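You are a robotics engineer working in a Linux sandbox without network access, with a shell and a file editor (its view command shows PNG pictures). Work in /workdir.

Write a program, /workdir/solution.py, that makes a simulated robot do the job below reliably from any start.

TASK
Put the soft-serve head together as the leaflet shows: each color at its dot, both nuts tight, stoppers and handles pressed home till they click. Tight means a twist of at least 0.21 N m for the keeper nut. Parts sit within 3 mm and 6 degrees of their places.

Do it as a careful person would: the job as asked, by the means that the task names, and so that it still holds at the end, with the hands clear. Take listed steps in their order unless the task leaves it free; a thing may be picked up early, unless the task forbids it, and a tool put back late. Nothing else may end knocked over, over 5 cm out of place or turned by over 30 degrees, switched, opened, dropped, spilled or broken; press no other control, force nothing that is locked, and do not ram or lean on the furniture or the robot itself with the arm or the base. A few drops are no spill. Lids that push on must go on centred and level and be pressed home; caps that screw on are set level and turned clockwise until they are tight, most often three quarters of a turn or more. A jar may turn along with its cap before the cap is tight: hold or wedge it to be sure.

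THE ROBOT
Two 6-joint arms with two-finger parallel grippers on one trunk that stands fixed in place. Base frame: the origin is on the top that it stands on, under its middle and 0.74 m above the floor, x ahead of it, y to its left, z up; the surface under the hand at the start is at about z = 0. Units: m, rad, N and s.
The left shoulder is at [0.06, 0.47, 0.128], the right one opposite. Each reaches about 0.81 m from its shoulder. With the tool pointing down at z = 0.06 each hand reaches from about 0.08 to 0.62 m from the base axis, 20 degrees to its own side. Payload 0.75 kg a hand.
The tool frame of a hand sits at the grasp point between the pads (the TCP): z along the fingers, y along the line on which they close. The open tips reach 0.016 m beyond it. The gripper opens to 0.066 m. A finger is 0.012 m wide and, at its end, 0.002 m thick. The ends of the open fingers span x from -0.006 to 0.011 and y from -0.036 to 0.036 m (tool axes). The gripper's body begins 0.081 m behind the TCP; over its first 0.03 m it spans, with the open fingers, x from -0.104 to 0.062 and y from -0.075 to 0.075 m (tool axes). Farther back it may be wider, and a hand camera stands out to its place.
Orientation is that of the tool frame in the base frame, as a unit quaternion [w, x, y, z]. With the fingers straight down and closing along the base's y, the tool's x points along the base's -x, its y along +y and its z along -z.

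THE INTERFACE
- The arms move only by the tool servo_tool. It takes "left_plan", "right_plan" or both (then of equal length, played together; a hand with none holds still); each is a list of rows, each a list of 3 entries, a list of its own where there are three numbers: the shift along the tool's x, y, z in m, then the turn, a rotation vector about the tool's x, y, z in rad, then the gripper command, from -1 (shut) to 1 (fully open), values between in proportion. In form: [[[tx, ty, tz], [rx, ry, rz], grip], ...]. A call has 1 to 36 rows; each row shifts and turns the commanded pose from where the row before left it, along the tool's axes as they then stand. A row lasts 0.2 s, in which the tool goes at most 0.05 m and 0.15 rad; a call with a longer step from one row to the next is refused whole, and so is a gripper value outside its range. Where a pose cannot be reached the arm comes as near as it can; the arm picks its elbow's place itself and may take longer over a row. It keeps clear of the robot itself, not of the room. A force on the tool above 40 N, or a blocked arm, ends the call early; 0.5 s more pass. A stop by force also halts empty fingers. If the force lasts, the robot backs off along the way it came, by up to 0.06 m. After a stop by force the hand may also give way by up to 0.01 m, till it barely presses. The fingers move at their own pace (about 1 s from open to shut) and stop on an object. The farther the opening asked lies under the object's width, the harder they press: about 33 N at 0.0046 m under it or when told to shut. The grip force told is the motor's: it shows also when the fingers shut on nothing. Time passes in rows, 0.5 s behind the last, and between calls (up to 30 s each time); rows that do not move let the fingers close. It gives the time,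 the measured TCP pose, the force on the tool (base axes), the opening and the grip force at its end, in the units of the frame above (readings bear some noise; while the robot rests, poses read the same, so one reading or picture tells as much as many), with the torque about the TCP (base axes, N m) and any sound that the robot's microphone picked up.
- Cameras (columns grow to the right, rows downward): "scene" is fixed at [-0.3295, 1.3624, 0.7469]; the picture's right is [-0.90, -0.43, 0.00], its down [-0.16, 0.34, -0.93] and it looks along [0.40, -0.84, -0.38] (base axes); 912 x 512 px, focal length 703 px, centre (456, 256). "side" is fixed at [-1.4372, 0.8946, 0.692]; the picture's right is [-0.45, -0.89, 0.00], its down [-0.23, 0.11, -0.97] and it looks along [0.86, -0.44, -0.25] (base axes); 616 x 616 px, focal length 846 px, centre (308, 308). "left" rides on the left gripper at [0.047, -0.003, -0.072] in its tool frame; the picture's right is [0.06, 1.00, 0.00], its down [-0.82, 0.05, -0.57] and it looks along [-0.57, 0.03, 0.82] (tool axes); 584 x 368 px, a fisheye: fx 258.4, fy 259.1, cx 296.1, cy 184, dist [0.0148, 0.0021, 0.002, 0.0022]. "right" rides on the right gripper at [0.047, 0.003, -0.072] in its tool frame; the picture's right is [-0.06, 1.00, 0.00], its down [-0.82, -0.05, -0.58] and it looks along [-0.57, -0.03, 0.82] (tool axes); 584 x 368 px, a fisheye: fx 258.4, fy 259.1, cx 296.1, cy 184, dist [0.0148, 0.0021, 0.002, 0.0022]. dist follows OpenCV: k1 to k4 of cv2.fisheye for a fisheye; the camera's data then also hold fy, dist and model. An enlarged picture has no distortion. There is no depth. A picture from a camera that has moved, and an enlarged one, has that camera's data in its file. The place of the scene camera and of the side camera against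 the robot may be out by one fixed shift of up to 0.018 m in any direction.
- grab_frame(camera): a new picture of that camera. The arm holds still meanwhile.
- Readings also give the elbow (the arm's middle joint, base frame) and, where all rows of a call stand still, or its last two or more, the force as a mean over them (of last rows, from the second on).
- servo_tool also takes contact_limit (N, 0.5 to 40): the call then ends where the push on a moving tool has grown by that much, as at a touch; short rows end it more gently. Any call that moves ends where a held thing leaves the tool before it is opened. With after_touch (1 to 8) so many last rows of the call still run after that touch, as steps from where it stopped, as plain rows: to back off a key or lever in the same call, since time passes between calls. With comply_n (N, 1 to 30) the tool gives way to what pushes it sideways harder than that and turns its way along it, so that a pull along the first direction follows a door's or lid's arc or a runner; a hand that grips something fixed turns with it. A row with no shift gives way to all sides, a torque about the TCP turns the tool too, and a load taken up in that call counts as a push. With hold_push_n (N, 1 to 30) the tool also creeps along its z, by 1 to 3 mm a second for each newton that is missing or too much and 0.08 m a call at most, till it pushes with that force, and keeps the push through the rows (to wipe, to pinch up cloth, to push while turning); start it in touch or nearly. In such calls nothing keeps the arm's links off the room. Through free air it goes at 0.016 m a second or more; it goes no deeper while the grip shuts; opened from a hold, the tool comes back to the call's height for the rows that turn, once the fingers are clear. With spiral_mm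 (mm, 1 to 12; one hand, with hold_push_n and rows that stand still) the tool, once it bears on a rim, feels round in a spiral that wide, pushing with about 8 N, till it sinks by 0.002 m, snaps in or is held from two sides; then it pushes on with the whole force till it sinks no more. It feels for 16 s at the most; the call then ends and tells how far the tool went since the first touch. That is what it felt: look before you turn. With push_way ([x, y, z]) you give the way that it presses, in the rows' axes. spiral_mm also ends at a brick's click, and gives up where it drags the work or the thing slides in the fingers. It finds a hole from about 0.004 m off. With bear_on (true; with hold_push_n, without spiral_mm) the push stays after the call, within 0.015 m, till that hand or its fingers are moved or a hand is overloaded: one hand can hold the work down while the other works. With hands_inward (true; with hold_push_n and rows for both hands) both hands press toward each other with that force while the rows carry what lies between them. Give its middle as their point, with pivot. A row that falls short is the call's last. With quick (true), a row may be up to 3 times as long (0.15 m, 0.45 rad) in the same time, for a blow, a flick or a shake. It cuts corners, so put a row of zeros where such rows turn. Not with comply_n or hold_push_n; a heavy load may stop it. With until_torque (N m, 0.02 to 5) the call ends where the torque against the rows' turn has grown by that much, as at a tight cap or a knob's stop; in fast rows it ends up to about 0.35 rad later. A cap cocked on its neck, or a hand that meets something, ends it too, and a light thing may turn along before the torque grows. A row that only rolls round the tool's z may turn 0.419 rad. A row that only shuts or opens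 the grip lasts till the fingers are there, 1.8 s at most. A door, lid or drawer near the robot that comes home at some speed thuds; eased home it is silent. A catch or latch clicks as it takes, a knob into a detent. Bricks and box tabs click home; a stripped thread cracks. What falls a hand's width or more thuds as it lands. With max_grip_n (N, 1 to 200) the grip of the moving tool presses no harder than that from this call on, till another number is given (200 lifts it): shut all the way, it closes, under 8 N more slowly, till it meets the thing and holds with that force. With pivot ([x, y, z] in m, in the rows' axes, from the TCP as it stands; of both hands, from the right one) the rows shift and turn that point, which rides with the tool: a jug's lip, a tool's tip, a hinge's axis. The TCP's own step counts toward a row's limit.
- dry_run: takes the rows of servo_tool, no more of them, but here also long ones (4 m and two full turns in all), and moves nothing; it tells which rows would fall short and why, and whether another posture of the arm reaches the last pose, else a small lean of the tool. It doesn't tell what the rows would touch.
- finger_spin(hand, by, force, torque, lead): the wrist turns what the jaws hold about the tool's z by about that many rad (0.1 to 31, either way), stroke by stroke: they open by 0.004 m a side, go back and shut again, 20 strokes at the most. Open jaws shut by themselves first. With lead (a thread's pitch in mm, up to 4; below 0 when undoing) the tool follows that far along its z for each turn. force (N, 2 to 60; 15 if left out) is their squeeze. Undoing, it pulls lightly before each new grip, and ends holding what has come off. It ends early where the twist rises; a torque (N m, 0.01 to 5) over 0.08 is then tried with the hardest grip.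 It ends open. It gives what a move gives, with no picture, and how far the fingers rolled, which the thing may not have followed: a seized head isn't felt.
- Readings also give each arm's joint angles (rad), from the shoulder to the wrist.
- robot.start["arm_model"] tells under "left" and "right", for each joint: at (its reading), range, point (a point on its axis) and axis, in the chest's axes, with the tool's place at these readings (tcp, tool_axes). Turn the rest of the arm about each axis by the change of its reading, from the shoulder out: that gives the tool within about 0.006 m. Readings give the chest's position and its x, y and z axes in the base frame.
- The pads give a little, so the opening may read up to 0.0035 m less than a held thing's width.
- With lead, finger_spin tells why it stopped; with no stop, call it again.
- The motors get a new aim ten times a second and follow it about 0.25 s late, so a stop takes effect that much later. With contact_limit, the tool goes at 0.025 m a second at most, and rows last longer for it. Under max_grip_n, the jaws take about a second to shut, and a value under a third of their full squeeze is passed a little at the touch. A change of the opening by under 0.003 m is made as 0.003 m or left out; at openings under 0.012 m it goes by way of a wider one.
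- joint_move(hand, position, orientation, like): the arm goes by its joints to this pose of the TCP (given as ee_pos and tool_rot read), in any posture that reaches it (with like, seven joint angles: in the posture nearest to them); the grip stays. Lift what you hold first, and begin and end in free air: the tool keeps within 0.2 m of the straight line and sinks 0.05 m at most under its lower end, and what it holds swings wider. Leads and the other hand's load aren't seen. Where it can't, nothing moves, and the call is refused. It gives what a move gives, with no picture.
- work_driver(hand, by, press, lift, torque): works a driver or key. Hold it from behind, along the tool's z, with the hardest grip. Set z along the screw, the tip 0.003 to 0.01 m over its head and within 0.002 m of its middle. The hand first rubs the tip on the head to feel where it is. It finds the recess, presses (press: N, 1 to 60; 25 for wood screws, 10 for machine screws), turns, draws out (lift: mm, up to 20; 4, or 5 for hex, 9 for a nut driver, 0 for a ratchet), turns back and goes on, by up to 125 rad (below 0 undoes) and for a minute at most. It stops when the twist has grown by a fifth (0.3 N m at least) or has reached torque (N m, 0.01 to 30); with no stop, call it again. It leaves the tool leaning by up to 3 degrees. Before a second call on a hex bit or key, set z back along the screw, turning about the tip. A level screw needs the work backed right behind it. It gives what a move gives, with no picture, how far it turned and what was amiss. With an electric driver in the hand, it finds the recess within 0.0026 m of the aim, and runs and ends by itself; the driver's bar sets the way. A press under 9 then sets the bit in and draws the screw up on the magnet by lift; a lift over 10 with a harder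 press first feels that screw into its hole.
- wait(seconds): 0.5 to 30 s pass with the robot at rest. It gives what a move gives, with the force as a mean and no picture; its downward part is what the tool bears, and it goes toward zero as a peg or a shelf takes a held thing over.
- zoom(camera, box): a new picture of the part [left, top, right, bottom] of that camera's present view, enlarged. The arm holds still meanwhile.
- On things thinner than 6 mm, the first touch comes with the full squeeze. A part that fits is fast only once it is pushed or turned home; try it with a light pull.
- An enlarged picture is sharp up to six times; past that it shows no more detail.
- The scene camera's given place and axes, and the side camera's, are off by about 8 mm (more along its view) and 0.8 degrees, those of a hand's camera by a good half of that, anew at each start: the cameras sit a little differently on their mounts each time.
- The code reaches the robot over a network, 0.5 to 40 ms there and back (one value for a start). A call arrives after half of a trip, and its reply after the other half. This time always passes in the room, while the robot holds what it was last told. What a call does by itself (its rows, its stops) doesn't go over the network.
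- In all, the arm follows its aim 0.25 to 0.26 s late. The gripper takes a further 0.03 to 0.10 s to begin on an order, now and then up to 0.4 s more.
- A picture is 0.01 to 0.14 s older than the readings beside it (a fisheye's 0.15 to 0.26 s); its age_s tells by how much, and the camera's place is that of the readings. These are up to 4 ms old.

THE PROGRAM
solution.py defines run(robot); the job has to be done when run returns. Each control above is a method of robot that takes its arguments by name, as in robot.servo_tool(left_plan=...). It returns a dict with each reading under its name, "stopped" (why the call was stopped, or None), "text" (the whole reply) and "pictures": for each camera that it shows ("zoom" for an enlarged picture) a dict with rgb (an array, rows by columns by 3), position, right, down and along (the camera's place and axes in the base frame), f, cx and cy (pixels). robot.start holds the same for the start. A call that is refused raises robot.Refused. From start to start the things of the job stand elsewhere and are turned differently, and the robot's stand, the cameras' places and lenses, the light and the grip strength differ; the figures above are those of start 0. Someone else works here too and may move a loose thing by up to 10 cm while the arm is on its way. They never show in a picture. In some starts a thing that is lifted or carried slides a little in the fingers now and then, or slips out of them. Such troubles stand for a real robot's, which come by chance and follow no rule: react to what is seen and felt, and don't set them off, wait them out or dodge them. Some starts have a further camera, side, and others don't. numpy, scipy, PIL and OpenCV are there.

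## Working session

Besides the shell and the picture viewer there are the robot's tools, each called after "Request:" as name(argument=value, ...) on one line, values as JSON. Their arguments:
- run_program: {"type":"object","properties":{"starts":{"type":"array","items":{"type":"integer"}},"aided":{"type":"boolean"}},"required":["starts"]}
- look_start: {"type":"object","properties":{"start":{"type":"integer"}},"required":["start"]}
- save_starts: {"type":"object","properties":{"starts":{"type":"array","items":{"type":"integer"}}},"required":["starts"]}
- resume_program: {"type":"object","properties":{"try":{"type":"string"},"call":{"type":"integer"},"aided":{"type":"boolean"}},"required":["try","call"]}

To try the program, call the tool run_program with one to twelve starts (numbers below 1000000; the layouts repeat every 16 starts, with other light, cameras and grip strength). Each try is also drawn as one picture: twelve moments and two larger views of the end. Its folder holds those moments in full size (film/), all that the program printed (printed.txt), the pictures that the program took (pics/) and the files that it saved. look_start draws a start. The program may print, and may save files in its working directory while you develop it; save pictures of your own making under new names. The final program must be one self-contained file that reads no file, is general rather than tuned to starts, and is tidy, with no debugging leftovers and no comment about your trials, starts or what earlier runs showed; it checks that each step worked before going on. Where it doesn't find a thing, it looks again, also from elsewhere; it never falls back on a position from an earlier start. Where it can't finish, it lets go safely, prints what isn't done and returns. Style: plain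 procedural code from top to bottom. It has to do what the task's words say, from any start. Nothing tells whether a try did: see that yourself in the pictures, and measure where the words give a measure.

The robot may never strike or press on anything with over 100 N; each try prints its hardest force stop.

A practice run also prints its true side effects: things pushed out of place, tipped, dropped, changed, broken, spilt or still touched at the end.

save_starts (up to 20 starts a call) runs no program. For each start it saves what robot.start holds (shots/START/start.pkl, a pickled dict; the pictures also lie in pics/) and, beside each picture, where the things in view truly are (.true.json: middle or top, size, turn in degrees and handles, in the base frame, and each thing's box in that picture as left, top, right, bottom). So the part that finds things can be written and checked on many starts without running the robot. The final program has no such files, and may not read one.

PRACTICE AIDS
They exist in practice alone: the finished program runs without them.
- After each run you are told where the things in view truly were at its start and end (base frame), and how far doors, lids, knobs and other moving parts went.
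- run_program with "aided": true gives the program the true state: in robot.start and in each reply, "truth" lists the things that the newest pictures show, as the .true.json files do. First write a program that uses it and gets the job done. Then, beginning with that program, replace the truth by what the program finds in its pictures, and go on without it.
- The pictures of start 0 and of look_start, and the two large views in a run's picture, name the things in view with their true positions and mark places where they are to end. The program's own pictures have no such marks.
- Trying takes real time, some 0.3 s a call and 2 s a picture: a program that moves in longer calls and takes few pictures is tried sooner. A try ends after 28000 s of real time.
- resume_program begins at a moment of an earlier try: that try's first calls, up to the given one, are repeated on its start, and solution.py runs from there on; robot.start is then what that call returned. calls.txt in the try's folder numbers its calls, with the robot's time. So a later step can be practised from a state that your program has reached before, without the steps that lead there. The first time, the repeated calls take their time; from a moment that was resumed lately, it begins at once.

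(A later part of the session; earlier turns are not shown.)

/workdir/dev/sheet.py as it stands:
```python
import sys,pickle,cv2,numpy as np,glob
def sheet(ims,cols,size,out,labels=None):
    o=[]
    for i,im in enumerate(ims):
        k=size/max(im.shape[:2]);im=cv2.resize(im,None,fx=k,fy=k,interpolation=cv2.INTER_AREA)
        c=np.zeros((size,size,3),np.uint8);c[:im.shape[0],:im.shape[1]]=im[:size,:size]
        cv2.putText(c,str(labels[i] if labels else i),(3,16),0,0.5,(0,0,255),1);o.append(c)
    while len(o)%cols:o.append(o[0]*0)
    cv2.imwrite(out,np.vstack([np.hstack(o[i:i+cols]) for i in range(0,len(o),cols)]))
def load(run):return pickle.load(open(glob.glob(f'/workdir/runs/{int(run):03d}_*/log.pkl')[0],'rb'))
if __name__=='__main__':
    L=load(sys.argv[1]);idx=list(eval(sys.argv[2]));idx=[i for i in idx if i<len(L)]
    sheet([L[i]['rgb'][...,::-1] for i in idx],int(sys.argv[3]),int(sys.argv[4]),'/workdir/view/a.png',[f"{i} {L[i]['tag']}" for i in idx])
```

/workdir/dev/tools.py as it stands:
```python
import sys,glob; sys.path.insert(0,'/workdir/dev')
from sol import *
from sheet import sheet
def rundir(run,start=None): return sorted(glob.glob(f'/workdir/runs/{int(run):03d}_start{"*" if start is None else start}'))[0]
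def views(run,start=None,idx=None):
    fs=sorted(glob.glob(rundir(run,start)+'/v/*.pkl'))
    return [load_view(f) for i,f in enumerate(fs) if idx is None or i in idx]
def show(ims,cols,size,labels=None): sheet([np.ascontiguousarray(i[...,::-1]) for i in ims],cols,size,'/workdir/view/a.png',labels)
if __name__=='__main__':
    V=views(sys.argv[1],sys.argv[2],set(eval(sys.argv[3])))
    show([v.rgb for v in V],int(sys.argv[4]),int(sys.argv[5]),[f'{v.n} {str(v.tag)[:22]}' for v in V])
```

```bash
cd /workdir && cat src/70_handling.py src/75_fitting.py src/80_start.py
```

```text
# ---------------------------------------------------------------- taking, holding and laying down parts

def extent(kind, pose):
    """Points at the ends of a part."""
    return place(pose, [[0, y, 0.008] for y in (-0.112, 0, 0.112)] if kind == 'bar' else [0 * Z, length(kind) * Z])


def refit(hand, part, pose):
    """The likeness and pose, in a new picture, of a resting part that should be within a few millimetres of a pose."""
    views = [snap_at(hand, extent(part.kind, pose), 0.02)]
    DEV.view = views[0]
    near = spot(pose, length(part.kind) / 2 * Z)
    if part.kind == 'bar':
        return fit_bar(views, pose, [0.0015] * 3 + [0.04] * 3, (3, 2, 1.2, 0.8, 0.6, 0.5))[::-1]
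    if part.kind == 'spring':
        return climb(wire_likeness(views, near), 'spring', pose, 0.0015, [0.04, 0.04, 0.08], rounds=6)
    around = [solid for solid in fixed_solids() + loose_solids(part) if gap(solid, near) < 0.08 and gap(solid, near) > -0.03]
    likeness = outline_likeness(views, part, near, around)
    shifts = np.stack(grid(*[np.linspace(-0.003, 0.003, 9)] * 2, [0]), 1)
    pose = shifted(pose, shifts[likeness(pose, shifts).argmax()])
    pose, share = fit_round(views, part.kind, pose, (0.0015, 0.04), (1.5, 1, 0.6, 0.4, 0.3), around)
    return likeness(pose, np.zeros((1, 3)))[0] + 0.4 * share, pose


def carried_along(old, new, kind):
    """The least shift and turn that take a part from one pose to another, its turn about its own axis apart."""
    if kind == 'bar':
        rot = about(Z, to_vector(new @ inv(old))[5])
    else:
        rot = turn(np.cross(old[:3, 2], new[:3, 2]) * [0, 0, 1])
    at = GRASP_HEIGHT[kind] * Z
    return frame(rot, spot(new, at) - rot @ spot(old, at))


def squeezed(kind, held):
    """A part's pose in the tool's frame once the pads have squared and centred it."""
    axis = held[:3, 0 if kind == 'bar' else 2]
    endwise = abs(axis[1]) > 0.7
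    rot = turn(np.cross(axis, unit(axis * ([0, 1, 0] if endwise else [1, 0, 1])))) @ held[:3, :3]
    at = (length(kind) / 2 if endwise else GRASP_HEIGHT[kind]) * Z
    return frame(rot, spot(held, at) * [1, 0, 1] - rot @ at)


def height_over(hand, pose, point):
    return (spot(tool(hand), point) - spot(pose, point))[2]


def lower_onto(hand, pose, point=(0, 0, 0), within=0.0006):
    """Comes down on a pose; the last millimetres serve to take out the offset that the joints' friction leaves."""
    arm = arms[hand]
    follow(hand, shifted(pose, 0.012 * Z), step=0.008)
    arm.free_force = arm.force[2]
    for count in range(10):
        miss = spot(tool(hand), point) - spot(pose, point)
        if (norm(miss[:2]) < within and miss[2] < 0.001) or arm.force[2] - arm.free_force > TOUCH + 1:
            break
        height = miss[2] - np.clip(0.5 * miss[2] + 0.0005, 0, max(miss[2], 0))
        follow(hand, shifted(pose, height * Z), step=0.0015)
    log('   lower', count, ((spot(tool(hand), point) - spot(pose, point)) * 1000).round(1), (to_vector(tool(hand) @ inv(pose))[3:] * 1000).round(), arm.force, arm.free_force)


def sink(hand, pose, point, touch=TOUCH, step=0.004):
    """Goes on down toward a pose in short steps, till it is there or something holds the tool up."""
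    arm, before = arms[hand], np.inf
    trace = []
    for _ in range(40):
        left, push = height_over(hand, pose, point), arm.force[2] - arm.free_force
        trace.append(f'{left * 1000:.1f}/{push:.1f}')
        if left < 0.0003 or push > (touch if before - left < 0.001 else 2 * touch):
            break
        before = left
        nudge(hand, -min(step, left + 0.001) * Z, 0.002)
    log('   sink', *trace, ((spot(tool(hand), point) - spot(pose, point)) * 1000).round(1))
    return left


def measure_hold(hand):
    """Measures how the part lies in the fingers."""
    arm, part = arms[hand], arms[hand].part
    pose = tool(hand) @ arm.held
    view = snap_at(hand, extent(part.kind, pose), 0.02)
    near = spot(pose, length(part.kind) / 2 * Z)
    if part.kind == 'bar':
        pose, score = fit_bar([view], pose, [0.001, 0.004, 0.003, 0.08, 0.03, 0.02], (4, 3, 2, 1.2, 0.8, 0.5, 0.4))
    elif part.kind == 'spring':
        score = wire_likeness([view], near)(pose, np.zeros((1, 3)))[0]
    else:
        likeness = outline_likeness([view], part, near)
        pose, share = fit_round([view], part.kind, pose, (0.001, 0.03), (0.8, 0.5, 0.3, 0.2, 0.2))
        score = likeness(pose, np.zeros((1, 3)))[0] + 0.4 * share
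    held = inv(tool(hand)) @ pose
    log('   hold', view.n, f'{score:.2f}', 'foot', ((held[:3, 3] - arm.held[:3, 3]) * 1000).round(1), 'axis', ((held[:3, 2] - arm.held[:3, 2]) * 57).round(1), arm.width, DEV.err(part, pose))
    DEV.draw(view, part.kind, pose)
    arm.held = held


def take(part, move):
    """Grips a part from above, after a last look at where it is."""
    hand, arm = move.hand, arms[move.hand]
    part.failed.append((hand, move.tool))
    arm.opening = min(move.grasp.width + 0.022, OPEN)
    travel(hand, joints_for(hand, shifted(move.tool, LIFT[part.kind] * Z)), rest=2)
    score, pose = refit(hand, part, part.pose)
    log('   last look', DEV.view.n, f'{score:.2f}', ((to_vector(pose) - to_vector(part.pose)) * 1000).round(1), DEV.err(part, pose))
    DEV.draw(DEV.view, part.kind, pose)
    if score < 0.8 * LEAST_LIKENESS[part.kind]:
        lose(part, middle(part))
        raise Setback('the part is no longer where it was')
    aim = carried_along(part.pose, pose, part.kind) @ move.tool
    arm.opening = move.grasp.width + 0.01
    lower_onto(hand, aim, within=0.001)
    if height_over(hand, aim, np.zeros(3)) < 0.004:
        set_fingers(hand, 0.0)
    log('   grip', arm.width, move.grasp.width)
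    if not -0.0045 < arm.width - move.grasp.width < 0.002:
        lose(part, middle(part))
        raise Setback('the part was not gripped')
    part.failed.pop()
    arm.part, arm.held_width = part, arm.width
    arm.held = squeezed(part.kind, inv(tool(hand)) @ pose @ inv(part.pose) @ move.start)
    part.pose = None


def lose(part, near):
    part.pose, part.placed, part.last = None, False, near


def let_go(hand, height):
    """Opens the fingers round the part, which stays where it is, and lifts the hand clear."""
    arm, part = arms[hand], arms[hand].part
    part.pose, arm.part = tool(hand) @ arm.held, None
    set_fingers(hand, arm.held_width + 0.011)
    rise(hand, height)


def carry_to(hand, poses, costs, height):
    """Carries the part to a height over the best of some poses; gives the tool's pose that goes with it."""
    arm = arms[hand]
    grasp = SimpleNamespace(pose=inv(arm.held), width=arm.width)
    effort, tools = postures(hand, arm.part.kind, poses, grasp, obstacles(hand), height, 0.0015)
    best = np.argmin(effort + costs)
    log('   carry', effort[best].round(2), joints_for(hand, tools[best]).round(2))
    if not np.isfinite(effort[best]):
        raise Setback('the part cannot be put there as it is held')
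    travel(hand, joints_for(hand, shifted(tools[best], height * Z)), rest=2)
    return tools[best]


def lay_down(hand, poses, costs):
    """Lays the held part gently on the table, and measures how it has come to rest."""
    arm, part = arms[hand], arms[hand].part
    rest = carry_to(hand, poses, costs, 0.04) @ arm.held
    measure_hold(hand)
    pose, centre = rest @ inv(arm.held), spot(arm.held, length(part.kind) / 2 * Z)
    lower_onto(hand, shifted(pose, 0.003 * Z), centre, 0.002)
    sink(hand, shifted(pose, -0.003 * Z), centre, 2.5, 0.0015)
    let_go(hand, 0.05)
    lose(part, middle(part))
    examine(part, part.last)


# ---------------------------------------------------------------- fitting parts

def squared(kind, pose, goal):
    """A part's pose, put on its goal with the least turn."""
    if kind == 'bar':
        return goal @ frame(about(Z, np.pi * (pose[:3, 0] @ goal[:3, 0] < 0)))
    return frame(turn(np.cross(pose[:3, 2], Z)) @ pose[:3, :3], goal[:3, 3])


def insert(hand, goal):
    """Lowers the held part into its place; where it catches on the rim, lifts it and tries a little to the side."""
    arm, kind = arms[hand], arms[hand].part.kind
    pose = carry_to(hand, [goal.pose], 0, goal.rise)
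    aside = unit(pose[:3, 1] * [1, 1, 0])
    for offset in OFFSETS @ [np.cross(aside, Z), aside]:
        measure_hold(hand)
        pose = squared(kind, pose @ arm.held, goal.pose) @ inv(arm.held)
        aim, foot = shifted(pose, offset), arm.held[:3, 3]
        lower_onto(hand, shifted(aim, (MOUTH[kind] - SEAT[kind] + 0.002) * Z), foot)
        if sink(hand, aim, foot) < PLAY[kind]:
            return
        DEV.look(hand, 'blocked')
        rise(hand, goal.rise - height_over(hand, pose, foot))
    raise Setback('the part does not go in')


def press_home(hand):
    """Pushes straight down, harder and harder, till the click; then takes the load off the arm."""
    arm = arms[hand]
    start, unloaded = tool(hand), shifted(arm.command, 0.006 * Z)
    trace = []
    for _ in range(40):
        sunk = -height_over(hand, start, np.zeros(3))
        trace.append(f'{sunk * 1000:.1f}/{norm((tool(hand) - start)[:2, 3]) * 1000:.1f}/{arm.force[2]:.0f},{norm(arm.force[:2]):.0f}')
        if world.clicked or norm(arm.force) > HARDEST_PUSH or sunk > 0.012:
            break
        follow(hand, shifted(start, -(sunk + (0.003 if norm(arm.force) < 27 else 0.0015)) * Z), step=0.002)
    log('   press', *trace, world.clicked)
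    play(hand, straight(arm.command, unloaded, 0.01))
    return world.clicked


def tighten(hand, goal):
    """Turns the nut clockwise, stroke by stroke, till the twist shows that it is tight."""
    arm = arms[hand]
    nudge(hand, 0.004 * Z, 0.004)
    turned = 0
    for _ in range(14):
        free, before = arm.torque[2], arm.q[5]
        if not roll(hand, 2.7 - arm.q[5], 0.1, until_torque=0.1):
            twists = [0, 0]
            while arm.q[5] < 2.85 and len(twists) < 25:
                roll(hand, 0.04, 0.015)
                twists.append(arm.torque[2])
                if min(twists[-2:]) > TIGHT:
                    log('   tight', f'{turned + arm.q[5] - before:.1f}', twists, (inverse(hand, arm.command) - arm.q)[5].round(3))
                    roll(hand, -0.07, 0.04)
                    return True
            log('   creep', twists)
        turned += arm.q[5] - before
        log('   stroke', f'{turned:.1f}', free, arm.torque[2], arm.width, (spot(inv(goal.pose), tool(hand)[:3, 3]) * 1000).round(1))
        set_fingers(hand, 0.038)
        roll(hand, -2.7 - arm.q[5], 0.4)
        pose = tool(hand)
        follow(hand, frame(turn(np.cross(pose[:3, 2], -Z)) @ pose[:3, :3], goal.pose[:3, 3] + 0.025 * Z), step=0.002)
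        set_fingers(hand, 0.0)
    return False


def sits_at(hand, part, goal):
    """Whether a picture shows a part in its place."""
    pose = squared(part.kind, part.pose, goal.pose)
    score, seen = refit(hand, part, pose)
    log('   check', DEV.view.n, f'{score:.2f}', ((seen - pose)[:3, 3] * 1000).round(1), (seen[:2, 2] * 57).round(1), DEV.err(part, pose))
    DEV.draw(DEV.view, part.kind, seen)
    part.pose = pose
    return True


def fit(hand, goal):
    """Puts the held part in its place, makes it fast and lets go."""
    part = arms[hand].part
    world.clicked = False
    if not part.placed:
        insert(hand, goal)
    part.placed = True
    if part.kind in ('stopper', 'handle'):
        fast = press_home(hand)
    else:
        fast = part.kind != 'nut' or tighten(hand, goal)
    let_go(hand, max(goal.rise, 0.05))
    if not sits_at(hand, part, goal):
        lose(part, middle(part))
        raise Setback('the part is not in its place')
    if not fast:
        raise Setback('the part is not fast')
    part.home = True


# ---------------------------------------------------------------- the job

def list_parts():
    """The parts, in the order in which they are easiest to find."""
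    kinds = (('bar', ['metal']), ('valve', FLAVOURS), ('handle', FLAVOURS), ('stopper', ['red'] * 2), ('nut', ['black'] * 2), ('spring', ['coil'] * 3))
    return [SimpleNamespace(kind=kind, colour=colour, pose=None, last=None, failed=[], placed=False, home=False)
            for kind, colours in kinds for colour in colours]


def list_steps(dots):
    """The leaflet's steps: kind, colour and place on the head. Of a kind, the place farthest from its board comes first."""
    return ([('stopper', 'red', port) for port in PORTS] + [('valve', colour, (0, y)) for colour, y in zip(dots[::-1], BORES[::-1])]
            + [('spring', 'coil', (0, y)) for y in BORES[::-1]] + [('bar', 'metal', (0, 0))] + [('nut', 'black', (0, y)) for y in STUDS]
            + [('handle', colour, (0, y)) for colour, y in zip(dots, BORES)])


def get_ready():
    """Calibrates both arms on the head, and finds everything on the table."""
    for hand in sorted(SIDE, key=lambda hand: -SIDE[hand] * arms[hand].read[1, 3]):
        go_by_joints(hand, parking_pose(hand))
        arms[hand].parked = True
    world.unsearched = [box(np.eye(4), (0.0, -0.38, 0), (0.7, 0.38, 0.15)), box(np.eye(4), (0.22, -0.7, 0), (0.7, 0.7, 0.15)),
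                        box(np.eye(4), (0.56, -0.3, 0), (0.7, 0.3, 0.27))]
    for hand in SIDE:
        if not arms[other_hand(hand)].parked:
            park(other_hand(hand))
        if not learn_arm(hand):
            raise Setback('the head cannot be seen')
    views = survey_table()
    find_fixtures(views)
    log('fixtures', [(round(float(sc), 2), to_vector(p)[[0, 1, 5]].round(3).tolist()) for sc, p in world.dbg])
    for part in world.parts:
        search(part, views)
    world.unsearched = []


def find_again(part):
    """Looks for a part that has slipped, been moved or not been seen yet: round its last place, then everywhere."""
    world.empty = []
    if part.last is not None:
        x, y, _ = part.last
        world.unsearched = [box(np.eye(4), (x - 0.11, y - 0.11, 0), (x + 0.11, y + 0.11, length(part.kind) + 0.01))]
        if search(part, survey(nearer_hand(part.last), [(x - 0.04, y - 0.04), (x + 0.04, y - 0.04), (x, y + 0.05)])):
            return
    if not search(part, survey_table()):
        raise Setback('the part cannot be found')


def free_hands():
    """Gets the hands empty and into free air, whatever has gone wrong."""
    for hand, arm in arms.items():
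        part = arm.part
        if part is not None and arm.opening == 0 and not part.placed:
            arm.part = None
            set_fingers(hand, 0.0)
            if still_holds(hand):
                arm.part = part
                rise(hand, np.clip(MOUTH[part.kind] + 0.02 - (tool(hand) @ arm.held)[2, 3], 0.02, 0.09))
                lay_down(hand, *resting_places(part))
                continue
            lose(part, spot(tool(hand) @ arm.held, length(part.kind) / 2 * Z))
        if arm.part is not None:
            let_go(hand, 0.05)
        elif not arm.parked:
            set_fingers(hand, max(arm.opening, min(arm.width + 0.01, OPEN)))
            rise(hand, 0.05)


def carry_out(kind, colour, x, y):
    """Does one step, taking the part anew as often as that is needed."""
    goal = goal_at(kind, x, y)
    part = min((part for part in world.parts if (part.kind, part.colour, part.home) == (kind, colour, False)),
               key=lambda part: 9 if part.pose is None else norm(middle(part) - goal.pose[:3, 3]))
    troubled = False
    for _ in range(12):
        try:
            if troubled:
                free_hands()
            if part.pose is None:
                find_again(part)
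            world.unsearched, troubled = [], False
            move = plan_move(part, goal)
            DEV.plan(part, move)
            take(part, move)
            if not part.placed:
                rise(move.hand, LIFT[kind] + 0.008)
                measure_hold(move.hand)
            if move.rest is None:
                return fit(move.hand, goal)
            lay_down(move.hand, [move.rest], 0)
        except (Setback, world.robot.Refused) as setback:
            log('!!', kind, colour, str(setback)[:200], 'call', DEV.calls)
            troubled = True
    raise Setback(f'the {kind} could not be fitted')


def withdraw():
    """Lets go safely and takes the hands away."""
    for _ in range(3):
        try:
            if any(arm.part is not None for arm in arms.values()):
                free_hands()
            for hand in SIDE:
                if not arms[hand].parked:
                    park(hand)
            return
        except (Setback, world.robot.Refused):
            continue


def run(robot):
    begin(robot)
    world.parts = list_parts()
    try:
        get_ready()
        for kind, colour, (x, y) in list_steps(read_dots()):
            DEV.checkpoint()
            carry_out(kind, colour, x, y)
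    except (Setback, robot.Refused) as setback:
        print('Stopped:', setback)
    withdraw()
    left = [f'{part.colour} {part.kind}' for part in world.parts if not part.home]
    print('Not done: ' + ', '.join(left) if left else 'The head is assembled.')
```

```bash
cd /workdir && ls dev exp runs | head -100; cat dev/harness.py; cat dev/build.py; cat exp/full.py; cat dev/sum.py; cat dev/res.py; cat dev/dd.py
```

```text
dev:
__pycache__
ba0.py
ba1.py
build.py
cal1.py
cal4.pkl
dd.py
harness.py
id1.py
layouts.py
prof.py
rb.py
res.py
sheet.py
sol.py
stiff.py
sum.py
t1.py
tfind.py
tfit.py
thelix.py
tools.py
tplan.py
tprof.py

exp:
band.py
collect.py
common.py
diag.py
find.py
full.py
resume.py
s1.py
s2.py
s3.py
s4.py
s5.py

runs:
002_start0
003_start16
004_start0
005_start0
005_start1
005_start2
006_start0
007_start8
008_start0
008_start1
008_start10
008_start11
008_start12
008_start13
008_start14
008_start15
008_start2
008_start3
008_start5
008_start6
009_start6
010_start0
010_start6
011_start0
011_start10
011_start13
011_start15
011_start2
011_start3
011_start4
011_start5
011_start6
011_start8
012_start2
013_start2
014_start2
015_start2
016_start2
017_start2
018_start2
019_start2
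020_start2
021_start0
021_start1
021_start10
021_start12
021_start3
021_start4
021_start5
021_start7
021_start8
021_start9


# ======== DEV HARNESS ========
import sys, pickle, time, os, traceback
np.set_printoptions(precision=4, suppress=True, linewidth=200)
DEV = SimpleNamespace(n=0, truth=None, t0=time.time(), tag='', calls=0)
def log(*a):
    with open('log.txt','a') as f: f.write(' '.join(str(x) for x in a)+'\n')
def extra(r):
    skip=('time_s','ee_pos','tool_rot','contact_force','wrist_torque','width','gripper_force','joint angles','elbow','chest','joints allow','mean force','head pan','stops so far')
    return ' | '.join(l for l in r['text'].split('\n') if not any(k in l.split(':')[0] for k in skip))
class Proxy:
    def __init__(s, robot): s._r=robot; s.start=robot.start; s.Refused=robot.Refused; DEV.truth=robot.start.get('truth')
    def __getattr__(s, name):
        def call(**kw):
            r=getattr(s._r,name)(**kw)
            if r.get('truth'): DEV.truth=r['truth']
            DEV.all+=1; DEV.time=r.get('time_s',DEV.time)
            if name not in('zoom','grab_frame','dry_run'):
                DEV.calls+=1
                e=extra(r)
                if e or r['stopped']: log(f"   [call {DEV.all} t={r['time_s']}] {e}"[:300])
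            return r
        return call
_snap=snap
def snap(hand, box=WIDE):
    v=_snap(hand,box); os.makedirs('v',exist_ok=True); v.n=DEV.n; DEV.n+=1
    d={k:x for k,x in vars(v).items() if k not in('smooth','rgb')}
    d.update(png=cv2.imencode('.jpg',v.rgb[...,::-1],[cv2.IMWRITE_JPEG_QUALITY,98,cv2.IMWRITE_JPEG_SAMPLING_FACTOR,cv2.IMWRITE_JPEG_SAMPLING_FACTOR_444])[1],truth=DEV.truth,tag=DEV.tag,call=DEV.calls,tool=tool(hand),head=world.head,held=getattr(arms[hand],'held',None))
    pickle.dump(d,open(f'v/{v.n:04d}.pkl','wb')); return v
def save_state(name='state'):
    pickle.dump((arms,{k:v for k,v in vars(world).items() if k not in('robot',)},DEV.calls),open(name+'.pkl','wb'))
def load_state(path,robot=None):
    a,w,DEV.calls=pickle.load(open(path,'rb')); arms.clear(); arms.update(a); vars(world).update(w); world.robot=robot
def load_view(path):
    d=pickle.load(open(path,'rb')); v=SimpleNamespace(**d); v.rgb=np.ascontiguousarray(cv2.imdecode(v.png,1)[...,::-1]); v.smooth=cv2.GaussianBlur(v.rgb.astype(np.float32),(0,0),0.8); return v
def _draw(v,kind,pose):
    im=v.rgb.copy()
    P=helix() if kind=='spring' else bar_outline(v,pose)[0] if kind=='bar' else head_outline(v,pose)[0] if kind=='head' else round_outline(kind,eye_in(v,pose))[0]
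    for p in project(v,place(pose,P)): cv2.circle(im,tuple(np.round(np.clip(p,-999,9999)*8).astype(int).tolist()),12,(255,0,255),-1,cv2.LINE_AA,3)
    os.makedirs('d',exist_ok=True); cv2.imwrite(f'd/{v.n:04d}_{kind}.jpg',im[...,::-1])
DEV.draw=_draw
def truth(word,near=None):
    c=[t for t in (DEV.truth or []) if word in t['name']]
    if near is not None: c=sorted(c,key=lambda t:norm(np.array(t['centre'])-near))[:1]
    return [(t['name'],t['centre'],t.get('tilt')) for t in c]
_WORD={'stopper':'stopper','valve':'draw valve','spring':'spring','bar':'keeper bar','nut':'nut','handle':'draw handle'}
def _err(part,pose):
    c=spot(pose,length(part.kind)/2*Z); T=[t for t in (DEV.truth or []) if _WORD[part.kind] in t['name']]
    if not T: return 'T-'
    t=min(T,key=lambda t:norm(np.array(t['centre'])-c))
    return f"T{((c-np.array(t['centre']))*1000).round(1)} tilt {np.degrees(np.arccos(np.clip(pose[2,2],-1,1))):.0f}/{t.get('tilt')}"
DEV.err=_err
def _plan(part,m):
    g=m.grasp; a=np.degrees(np.arctan2(-g.pose[2,0],-g.pose[2,2])) if abs(g.pose[2,1])<.5 else 999
    log(f'===== {part.kind} {part.colour} {m.hand} ang {a:.0f} lean {np.degrees(np.arccos(-m.tool[2,2])):.0f} cost {m.cost:.1f} pick {m.pick:.1f} end {m.end:.1f} at',(middle(part)*1000).round(),'rest',None if m.rest is None else m.rest[:3,3].round(2),'call',DEV.calls,f't={DEV.time:.0f} cpu={time.process_time():.0f} real={time.time()-DEV.t0:.0f}')
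DEV.plan=_plan; DEV.time=0; DEV.all=0
def _look(hand,tag):
    a=arms[hand]; P=tool(hand)@a.held; v=snap_at(hand,extent(a.part.kind,P),.02); DEV.draw(v,a.part.kind,P); log('  ',tag,v.n,DEV.err(a.part,P))
DEV.look=_look
def _checkpoint():
    k=sum(p.home for p in world.parts); save_state(f'state{k}'); log(f'-- checkpoint {k} after robot call {DEV.all}')
DEV.checkpoint=_checkpoint
DEV.rec=[]
_play=play
def play(hand,poses,**o):
    try: return _play(hand,poses,**o)
    finally:
        a=arms[hand]; DEV.rec.append((hand,inverse(hand,a.command),a.q,a.force,a.torque,sys._getframe(2).f_code.co_name,a.astray,DEV.all,a.width))
if 'run' in globals():
    _run=run
    def run(robot):
        try: _run(Proxy(robot))
        except Exception: log(traceback.format_exc()); print('CRASH')
        log('END',[p.kind for p in world.parts if not p.home],f't={DEV.time:.0f} cpu={time.process_time():.0f} real={time.time()-DEV.t0:.0f}'); save_state(); pickle.dump(DEV.rec,open('rec.pkl','wb'))
import sys,glob
s=''.join(open(f).read() for f in sorted(glob.glob('/workdir/src/*.py')))
h=open('/workdir/dev/harness.py').read()
open('/workdir/dev/sol.py','w').write(s+h)
if len(sys.argv)>1: s+=h+'\n\n'+open(sys.argv[1]).read()
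open('/workdir/solution.py','w').write(s); compile(s,'solution.py','exec'); print(s.count('\n'),'lines')

import sys,glob,re
for d in sorted(glob.glob(f'/workdir/runs/{int(sys.argv[1]):03d}_*'),key=lambda d:int(d.split('start')[1])):
    if len(sys.argv)>2 and int(d.split('start')[1]) not in eval(sys.argv[2]): continue
    L=open(d+'/log.txt').read().split('\n'); print('#####',d.split('/')[-1],'picks',sum(l.startswith('=====') for l in L),L[-2][-60:]); last=None; n=0
    for i,l in enumerate(L):
        if l.startswith('!!') or 'blocked' in l or ('[call' in l and 'snap' not in l and 'torque grew' not in l) or 'Error' in l or (l.strip().startswith('press') and 'False' in l):
            key=re.sub(r'[\d.]+','',l)[:50]
            if key==last: n+=1; continue
            if n: print('      x',n+1); n=0
            last=key; print(f'{i+1:4d}',l.strip()[:170])
    if n: print('      x',n+1)
"""usage: res.py RUN START K  -> builds solution.py that resumes at checkpoint K of that run; prints the call to resume from"""
import sys,glob,re,subprocess
d=glob.glob(f'/workdir/runs/{int(sys.argv[1]):03d}_start{sys.argv[2]}')[0]; k=sys.argv[3]; n=sys.argv[4] if len(sys.argv)>4 else 14
open('/workdir/exp/resume.py','w').write(f'''
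def _resume(robot):
    load_state('{d}/state{k}.pkl',robot)
    world.clicked=False; DEV.all=0
    for a in arms.values(): a.astray=getattr(a,'astray',False)
    for p in world.parts: p.placed=getattr(p,'placed',False); p.last=getattr(p,'last',None)
    done=sum(p.home for p in world.parts)
    try:
        for kind,colour,(x,y) in list_steps(['brown','blue','yellow'])[done:done+{n}]:
            DEV.checkpoint(); carry_out(kind,colour,x,y)
    except (Setback, robot.Refused) as e: log('Stopped',e)
    withdraw()
_run=_resume
''')
subprocess.run(['python3','/workdir/dev/build.py','/workdir/exp/resume.py'])
print(d.split('/')[-1],[l.strip() for l in open(d+'/log.txt') if f'checkpoint {k} ' in l])
"""dd.py COLS SIZE RUN:START:n,n,... ..."""
import sys,glob,cv2
from sheet import sheet
fs=[];names=[]
for a in sys.argv[3:]:
    r,s,ns=a.split(':'); d=f'/workdir/runs/{int(r):03d}_start{s}'
    for n in eval('['+ns+']') if 'range' not in ns else eval(ns):
        f=glob.glob(f'{d}/d/{n:04d}_*.jpg')
        if f: fs.append(cv2.imread(f[0]))
        else:
            import pickle; fs.append(cv2.imdecode(pickle.load(open(f'{d}/v/{n:04d}.pkl','rb'))['png'],1))
        names.append(f'{s}:{n}')
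sheet(fs,int(sys.argv[1]),int(sys.argv[2]),'/workdir/view/a.png',names)
```

View /workdir/start0/pics/000_scene.png

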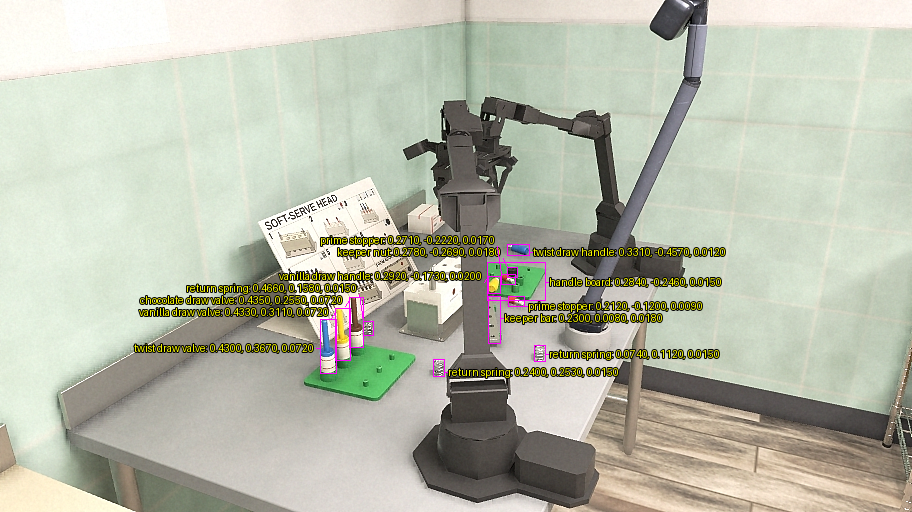

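```bash
cd /workdir && cp -r src src_bak4 && python3 dev/sum.py 21 | cut -c1-160 | head -150; cat dev/layouts.py; cat dev/tplan.py
```

```text
##### 021_start0 picks 11 le', 'handle', 'handle', 'nut', 'nut'] t=701 cpu=55 real=746
  59 !! stopper red the part was not gripped call 131
 147 !! bar metal no free way for the arm call 398
 170 KeyError: 'bar'
##### 021_start1 picks 4 , 'nut', 'spring', 'spring', 'spring'] t=431 cpu=41 real=470
  77 blocked 75 T[ 1.1  4.2 13.1] tilt 1/1
  81 blocked 77 T[ 1.1  3.1 13. ] tilt 1/2
  85 blocked 79 T[ 1.6  1.8 10.5] tilt 1/3
  89 blocked 81 T[0.3 4.8 9.8] tilt 0/1
  93 blocked 83 T[1.5 1.5 8. ] tilt 1/3
  97 blocked 85 T[1.  4.  7.2] tilt 1/2
 101 blocked 87 T[1.5 2.1 5. ] tilt 1/3
      x 2
 106 !! valve yellow the part does not go in call 200
 108 !! valve yellow the part cannot be put there as it is held call 202
      x 11
##### 021_start3 picks 20 , 'handle', 'handle', 'nut', 'nut'] t=1470 cpu=139 real=1688
  99 blocked 83 T[-7.9  3.1 -0.4] tilt 1/2
      x 2
 107 blocked 87 T[-8.   3.9 -0.4] tilt 1/2
 111 blocked 89 T[-7.3  4.2 -0.4] tilt 0/2
      x 3
 192 !! nut black the part cannot be found call 495
      x 2
 208 !! nut black the part is no longer where it was call 544
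      x 2
 222 !! nut black the part was not gripped call 577
 234 blocked 219 T[-8.9  2.8  0.5] tilt 1/107
 238 blocked 221 T[-8.8  2.   0.2] tilt 0/105
 242 blocked 223 T[-7.3  5.4 -1.3] tilt 0/88
      x 6
 263 !! nut black the part does not go in call 641
 295 !! nut black the part cannot be put there as it is held call 708
##### 021_start4 picks 18 END [] t=1308 cpu=71 real=1580
  51 blocked 67 T[1.1 0.4 0.1] tilt 1/2
  68 blocked 73 T[ 0.2  0.2 -0.3] tilt 0/1
 204 !! handle brown no free way for the arm call 578
##### 021_start5 picks 23 handle', 'handle', 'handle', 'nut'] t=1325 cpu=112 real=1604
  67 blocked 70 T[ 1.6  2.8 -0.2] tilt 1/3
 235 [call 779 t=1152.7] stopped in row 31 (right hand): the held thing left the tool; the commanded pose is now the measured one
 236 !! nut black stopped in row 31 (right hand): the held thing left the tool; the commanded pose is now the measured one call 641
 241 !! nut black the part is no longer where it was call 651
##### 021_start7 picks 16 END [] t=1256 cpu=65 real=1558
  41 blocked 62 T[-6.1 -3.3 -0.6] tilt 0/3
  45 blocked 64 T[-6.7 -2.5 -0. ] tilt 1/3
  49 blocked 66 T[-6.7 -2.8 -0.1] tilt 1/1
 209 [call 706 t=1101.3] stopped in row 6 (right hand): the held thing left the tool; the commanded pose is now the measured one
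 210 !! handle brown stopped in row 6 (right hand): the held thing left the tool; the commanded pose is now the measured one call 590
##### 021_start8 picks 11 e', 'handle', 'handle', 'nut', 'nut'] t=905 cpu=61 real=1025
 101 blocked 87 T[-0.8  4.1 -1.7] tilt 0/3
      x 5
 121 blocked 97 T[-0.5  4.  -1.3] tilt 0/2
 125 blocked 99 T[-0.9  3.2 -1. ] tilt 0/1
 162 blocked 113 T[-2.5  3.1  2. ] tilt 0/1
 177 blocked 119 T[-0.4  2.6 -0.3] tilt 1/1
 190 [call 594 t=839.6] right hand out of reach, approached as far as the arm can: row 5 (row 5: joint 6 at its end (1 is at the shoulder); short by 0.003 m and
      x 4
 196 !! nut black no place to look from call 492
      x 12
##### 021_start9 picks 3 , 'nut', 'spring', 'spring', 'spring'] t=466 cpu=40 real=500
  67 blocked 70 T[-0.6  2.8 -0.2] tilt 1/2
  71 blocked 72 T[-2.6  7.2  5.5] tilt 0/3
      x 3
  83 blocked 78 T[-1.8  5.8  3. ] tilt 0/3
  87 blocked 80 T[-0.8  2.6  0.5] tilt 1/1
  91 blocked 82 T[ 0.1  1.5 -0.1] tilt 1/2
  95 blocked 84 T[-1.4  2.5  0.3] tilt 2/3
  96 !! valve yellow the part does not go in call 229
  98 !! valve yellow the part cannot be put there as it is held call 231
      x 11
##### 021_start10 picks 19 END ['handle'] t=1412 cpu=98 real=1703
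  36 !! stopper red the part was not gripped call 72
 105 blocked 90 T[-4.4 -0.3  0.2] tilt 1/2
 109 blocked 92 T[-6.   2.7  2. ] tilt 0/3
 172 !! nut black the part is no longer where it was call 448
 214 blocked 133 T[-6.7 -0.9 -2.4] tilt 1/0
 268 !! handle yellow no grasp can be found call 735
      x 11
##### 021_start12 picks 10 le', 'handle', 'handle', 'nut', 'nut'] t=726 cpu=54 real=750
  99 blocked 83 T[-2.9 -0.2 -0.6] tilt 1/1
 118 !! spring coil the part is no longer where it was call 286
 143 !! bar metal no grasp can be found call 377
      x 12
import glob,json,pickle,numpy as np
def layout(s):
    T={}
    for f in glob.glob(f'/workdir/shots/{s}/*.true.json')+glob.glob(f'/workdir/shots/{s}/pics/*.true.json'):
        d=json.load(open(f)); d=d if isinstance(d,list) else d.get('things',d)
        for t in d: T[(t['name'],tuple(t['centre']))]=t
    return [T[k] for k in sorted(T)]
if __name__=='__main__':
    for s in range(16):
        print(s,end=': ')
        for t in layout(s):
            n=t['name'].split(); n=n[0][0]+n[-1][:3] if 'draw' in t['name'] else n[-1][:3]
            if n in('res','boa','lea') or n[1:]=='val': continue
            c=t['centre']; print(f"{n}({c[0]*1000:.0f},{c[1]*1000:.0f},{c[2]*1000:.0f}|{t.get('tilt_deg',t.get('tilt',0)):.0f})",end=' ')
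        print()
from tfit import *
def ang(g): return np.degrees(np.arctan2(-g.pose[2,0],-g.pose[2,2])) if abs(g.pose[2,1])<.5 else 999
for s in eval(sys.argv[1]):
    load_state(rundir(11,s)+'/state.pkl'); P=[p for p in world.parts if p.pose is not None]; print('==',s,to_vector(world.head)[[0,1,5]])
    for kind,places in (('stopper',PORTS),('valve',[(0,y) for y in BORES[::-1]]),('spring',[(0,y) for y in BORES[::-1]]),('bar',[(0,0)]),('nut',[(0,y) for y in STUDS]),('handle',[(0,y) for y in BORES])):
        out=[]
        for x,y in places:
            c=[p for p in P if p.kind==kind and not p.home and (kind not in('valve','handle') or p.colour==world.dots[BORES.index(y)])]
            if not c: continue
            part=c[0]; goal=goal_at(kind,x,y); t0=time.time(); txt=''
            for k in range(4):
                try: m=plan_move(part,goal)
                except Setback as e: txt+=f' FAIL{(middle(part)*1000).round()}'; break
                txt+=f' {m.hand[0]}{ang(m.grasp):.0f}/{np.degrees(np.arccos(-m.tool[2,2])):.0f}:{m.cost:.1f}'
                if m.rest is None: break
                part.pose=m.rest; txt+=f'>({m.rest[0,3]:.2f},{m.rest[1,3]:.2f}{",up" if m.rest[2,2]>.9 else ""})'
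            part.pose=goal.pose; part.home=True; out.append(txt+f' {time.time()-t0:.0f}s')
        print('  ',kind,' |'.join(out))
```

```bash
cd /workdir && sed -n 60,108p runs/021_start1/log.txt | cut -c1-220; cd dev && python3 dd.py 4 400 21:1:71,72,73,74 21:9:68,69,71,73 21:8:84,85,86,88; cat tfit.py | head -30
```

```text
   carry 0.95 [ 0.71  0.76  1.09  1.12  1.27 -1.78]
   hold 70 0.70 foot [-0.  0.  0.] axis [ 0.1 -0.1 -0.1] 0.0164 T[ 2.3 -1.2 -0.1] tilt 1/1
   lower 1 [ 0.  -0.4  0.2] [-6.  3. -1.] [ 3.3  3.6 -0.7] 0.3
   sink 22.2/-1.0 21.8/0.0 19.1/0.3 15.4/0.6 15.4/0.9 13.4/1.0 10.5/0.8 6.3/0.3 3.2/0.6 0.9/3.3 0.8/4.2 0.8/5.8 [-0.4  0.5  0.8]
   [call 221 t=339.1] heard: snap
   press -0.0/0.0/6,2 0.2/0.2/8,2 0.3/0.2/11,4 0.3/0.3/12,5 0.5/0.2/12,6 True
   check 71 0.85 [-0.4  0.3 -0.2] [ 0.2 -1. ] T[ 2.9 -1.1 -0. ] tilt 0/0
-- checkpoint 2 after robot call 225
===== valve yellow left ang 15 lean 15 cost 0.1 pick 0.0 end 0.0 at [432. 326.  72.] rest None call 153 t=343 cpu=40 real=369
   last look 72 0.85 [-0.6 -0.2  0.1 -2.1 -3.2  0. ] T[ 3.4 -1.2  0.1] tilt 0/0
   lower 3 [ 0.5 -0.   0.1] [3. 1. 5.] [-0.3  0.1  0.7] 1.7
   grip 0.0105 0.012
   hold 73 0.39 foot [ 0.5 -0.3  0.3] axis [-0.3  0.5  0.1] 0.0105 T[-2.3  0.3 12.2] tilt 2/2
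   carry 0.04 [-0.99  0.32  1.37 -0.01  1.2   0.11]
   hold 74 0.26 foot [-0.2  0.4 -0.6] axis [ 0.4 -0.3 -0.1] 0.0105 T[ 1.   4.  13.3] tilt 0/1
   lower 4 [ 0.4 -0.8 11.2] [-15.  -4.   5.] [-0.7 -0.7 23.4] 10.1
   sink 73.2/13.3 [ 0.4 -0.8 73.2]
   blocked 75 T[ 1.1  4.2 13.1] tilt 1/1
   hold 76 0.40 foot [-0.9 -0.2 -0.1] axis [ 0.7  0.1 -0.2] 0.0105 T[ 1.   4.2 13.5] tilt 2/1
   lower 1 [ 1.6 -2.5 11.1] [-8. -6. -2.] [ 0.2 -1.  28.1] 17.2
   sink 73.1/10.9 [ 1.6 -2.5 73.1]
   blocked 77 T[ 1.1  3.1 13. ] tilt 1/2
   hold 78 0.44 foot [-0.7  0.3 -0. ] axis [ 0.5 -0.2 -0.1] 0.0105 T[ 1.2  3.  13.1] tilt 1/2
   lower 1 [ 0.3 -0.5 10.6] [-8.  2. -2.] [-1.3  0.3 26.4] 19.4
   sink 72.6/7.0 71.5/11.2 [ 2.2 -4.2 71.5]
   blocked 79 T[ 1.6  1.8 10.5] tilt 1/3
   hold 80 0.40 foot [ 0.1 -0.1  0.2] axis [-0.   0.2  0. ] 0.0105 T[ 1.3  2.8 11. ] tilt 1/2
   lower 1 [ 1.4 -0.9  7.8] [-4. -4. -1.] [ 2.4 -1.3 31.4] 21.9
   sink 69.8/9.5 [ 1.4 -0.9 69.8]
   blocked 81 T[0.3 4.8 9.8] tilt 0/1
   hold 82 0.21 foot [-1.3 -1.1  0.3] axis [ 0.4  0.5 -0.1] 0.0105 T[0.3 5.6 9.1] tilt 0/1
   lower 1 [ 0.2 -3.5  7.2] [-7. -6. -4.] [ 0.4 -2.  25. ] 17.3
   sink 69.2/7.7 69.0/10.2 [ 1.1 -6.3 69. ]
   blocked 83 T[1.5 1.5 8. ] tilt 1/3
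   hold 84 0.43 foot [-0.7  0.2  1.6] axis [ 0.6 -0.1 -0.1] 0.0105 T[1.6 2.5 7.3] tilt 1/2
   lower 1 [0.5 0.8 5.3] [ 2.  2. -3.] [ 0.1 -0.5 19.2] 13.6
   sink 67.3/5.6 67.2/9.7 [ 1.6 -0.9 67.2]
   blocked 85 T[1.  4.  7.2] tilt 1/2
   hold 86 0.23 foot [1.1 0.6 0.5] axis [-0.7 -0.3  0.2] 0.0105 T[0.4 4.6 6.2] tilt 1/1
   lower 1 [ 1.1 -3.3  4.2] [-6. -2. -1.] [ 0.9 -1.8 13.7] 6.7
   sink 66.2/7.0 66.1/9.3 [ 1.4 -3.1 66.1]
   blocked 87 T[1.5 2.1 5. ] tilt 1/3
   hold 88 0.45 foot [-0.1  0.6 -0.3] axis [ 0.2 -0.4 -0.1] 0.0105 T[1.1 3.1 5.4] tilt 0/3
   lower 7 [ 0.7 -0.8  3.9] [-3. -2.  2.] [-1.   2.3 13.8] 5.9
   sink 65.9/7.9 65.9/12.6 [ 2.4 -3.  65.9]
   blocked 89 T[1.  4.5 5.9] tilt 1/1
!! valve yellow the part does not go in call 200
   carry inf [-1.06  1.44  0.2  -1.28  2.06 -1.31]
!! valve yellow the part cannot be put there as it is held call 202
from tools import *
import time
from layouts import layout
COL={'chocolate':'brown','twist':'blue','vanilla':'yellow','prime':'red','keeper':'black','return':'coil'}
def mkpart(name): w=name.split(); return SimpleNamespace(kind=w[-1],colour=COL[w[0]],pose=None)
def dataset(s):
    run=7 if s==8 else 8
    load_state(rundir(run,s)+'/state.pkl'); V=views(run,s)
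    if s==6: V=[v for v in V if v.hand=='left']
    for v in V: v.camera=camera_of(v)
    for hand in SIDE:
        S=[v for v in V if v.hand==hand and v.tag=='cal']
        if not S: continue
        px=np.concatenate([v.smooth[:300:6,::6].reshape(-1,3) for v in S]); px=px[(px.min(1)>60)&(px.max(1)<235)&(px.min(1)>.7*px.max(1))]
        arms[hand].grey=np.median(px/px.mean(1,keepdims=True),0)
    G={}
    for v in V:
        if isinstance(v.tag,tuple): G.setdefault((v.tag[0],tuple(v.tag[1])),[]).append(v)
    return V,G
def draw(v,kind,pose):
    im=v.rgb.copy()
    P=helix() if kind=='spring' else bar_outline(v,pose)[0] if kind=='bar' else round_outline(kind,eye_in(v,pose))[0]
    for p in project(v,place(pose,P)): cv2.circle(im,tuple(np.round(p*8).astype(int).tolist()),14,(255,0,255),-1,cv2.LINE_AA,3)
    return im
if __name__=='__main__':
  ims=[];lab=[];L={}
  for s in eval(sys.argv[1]):
    E=[];V,G=dataset(s); T={(t['name'],tuple(t['centre'])):t for t in layout(s)}
    for (name,c),vs in G.items():
        part=mkpart(name); c=np.array(c)
```

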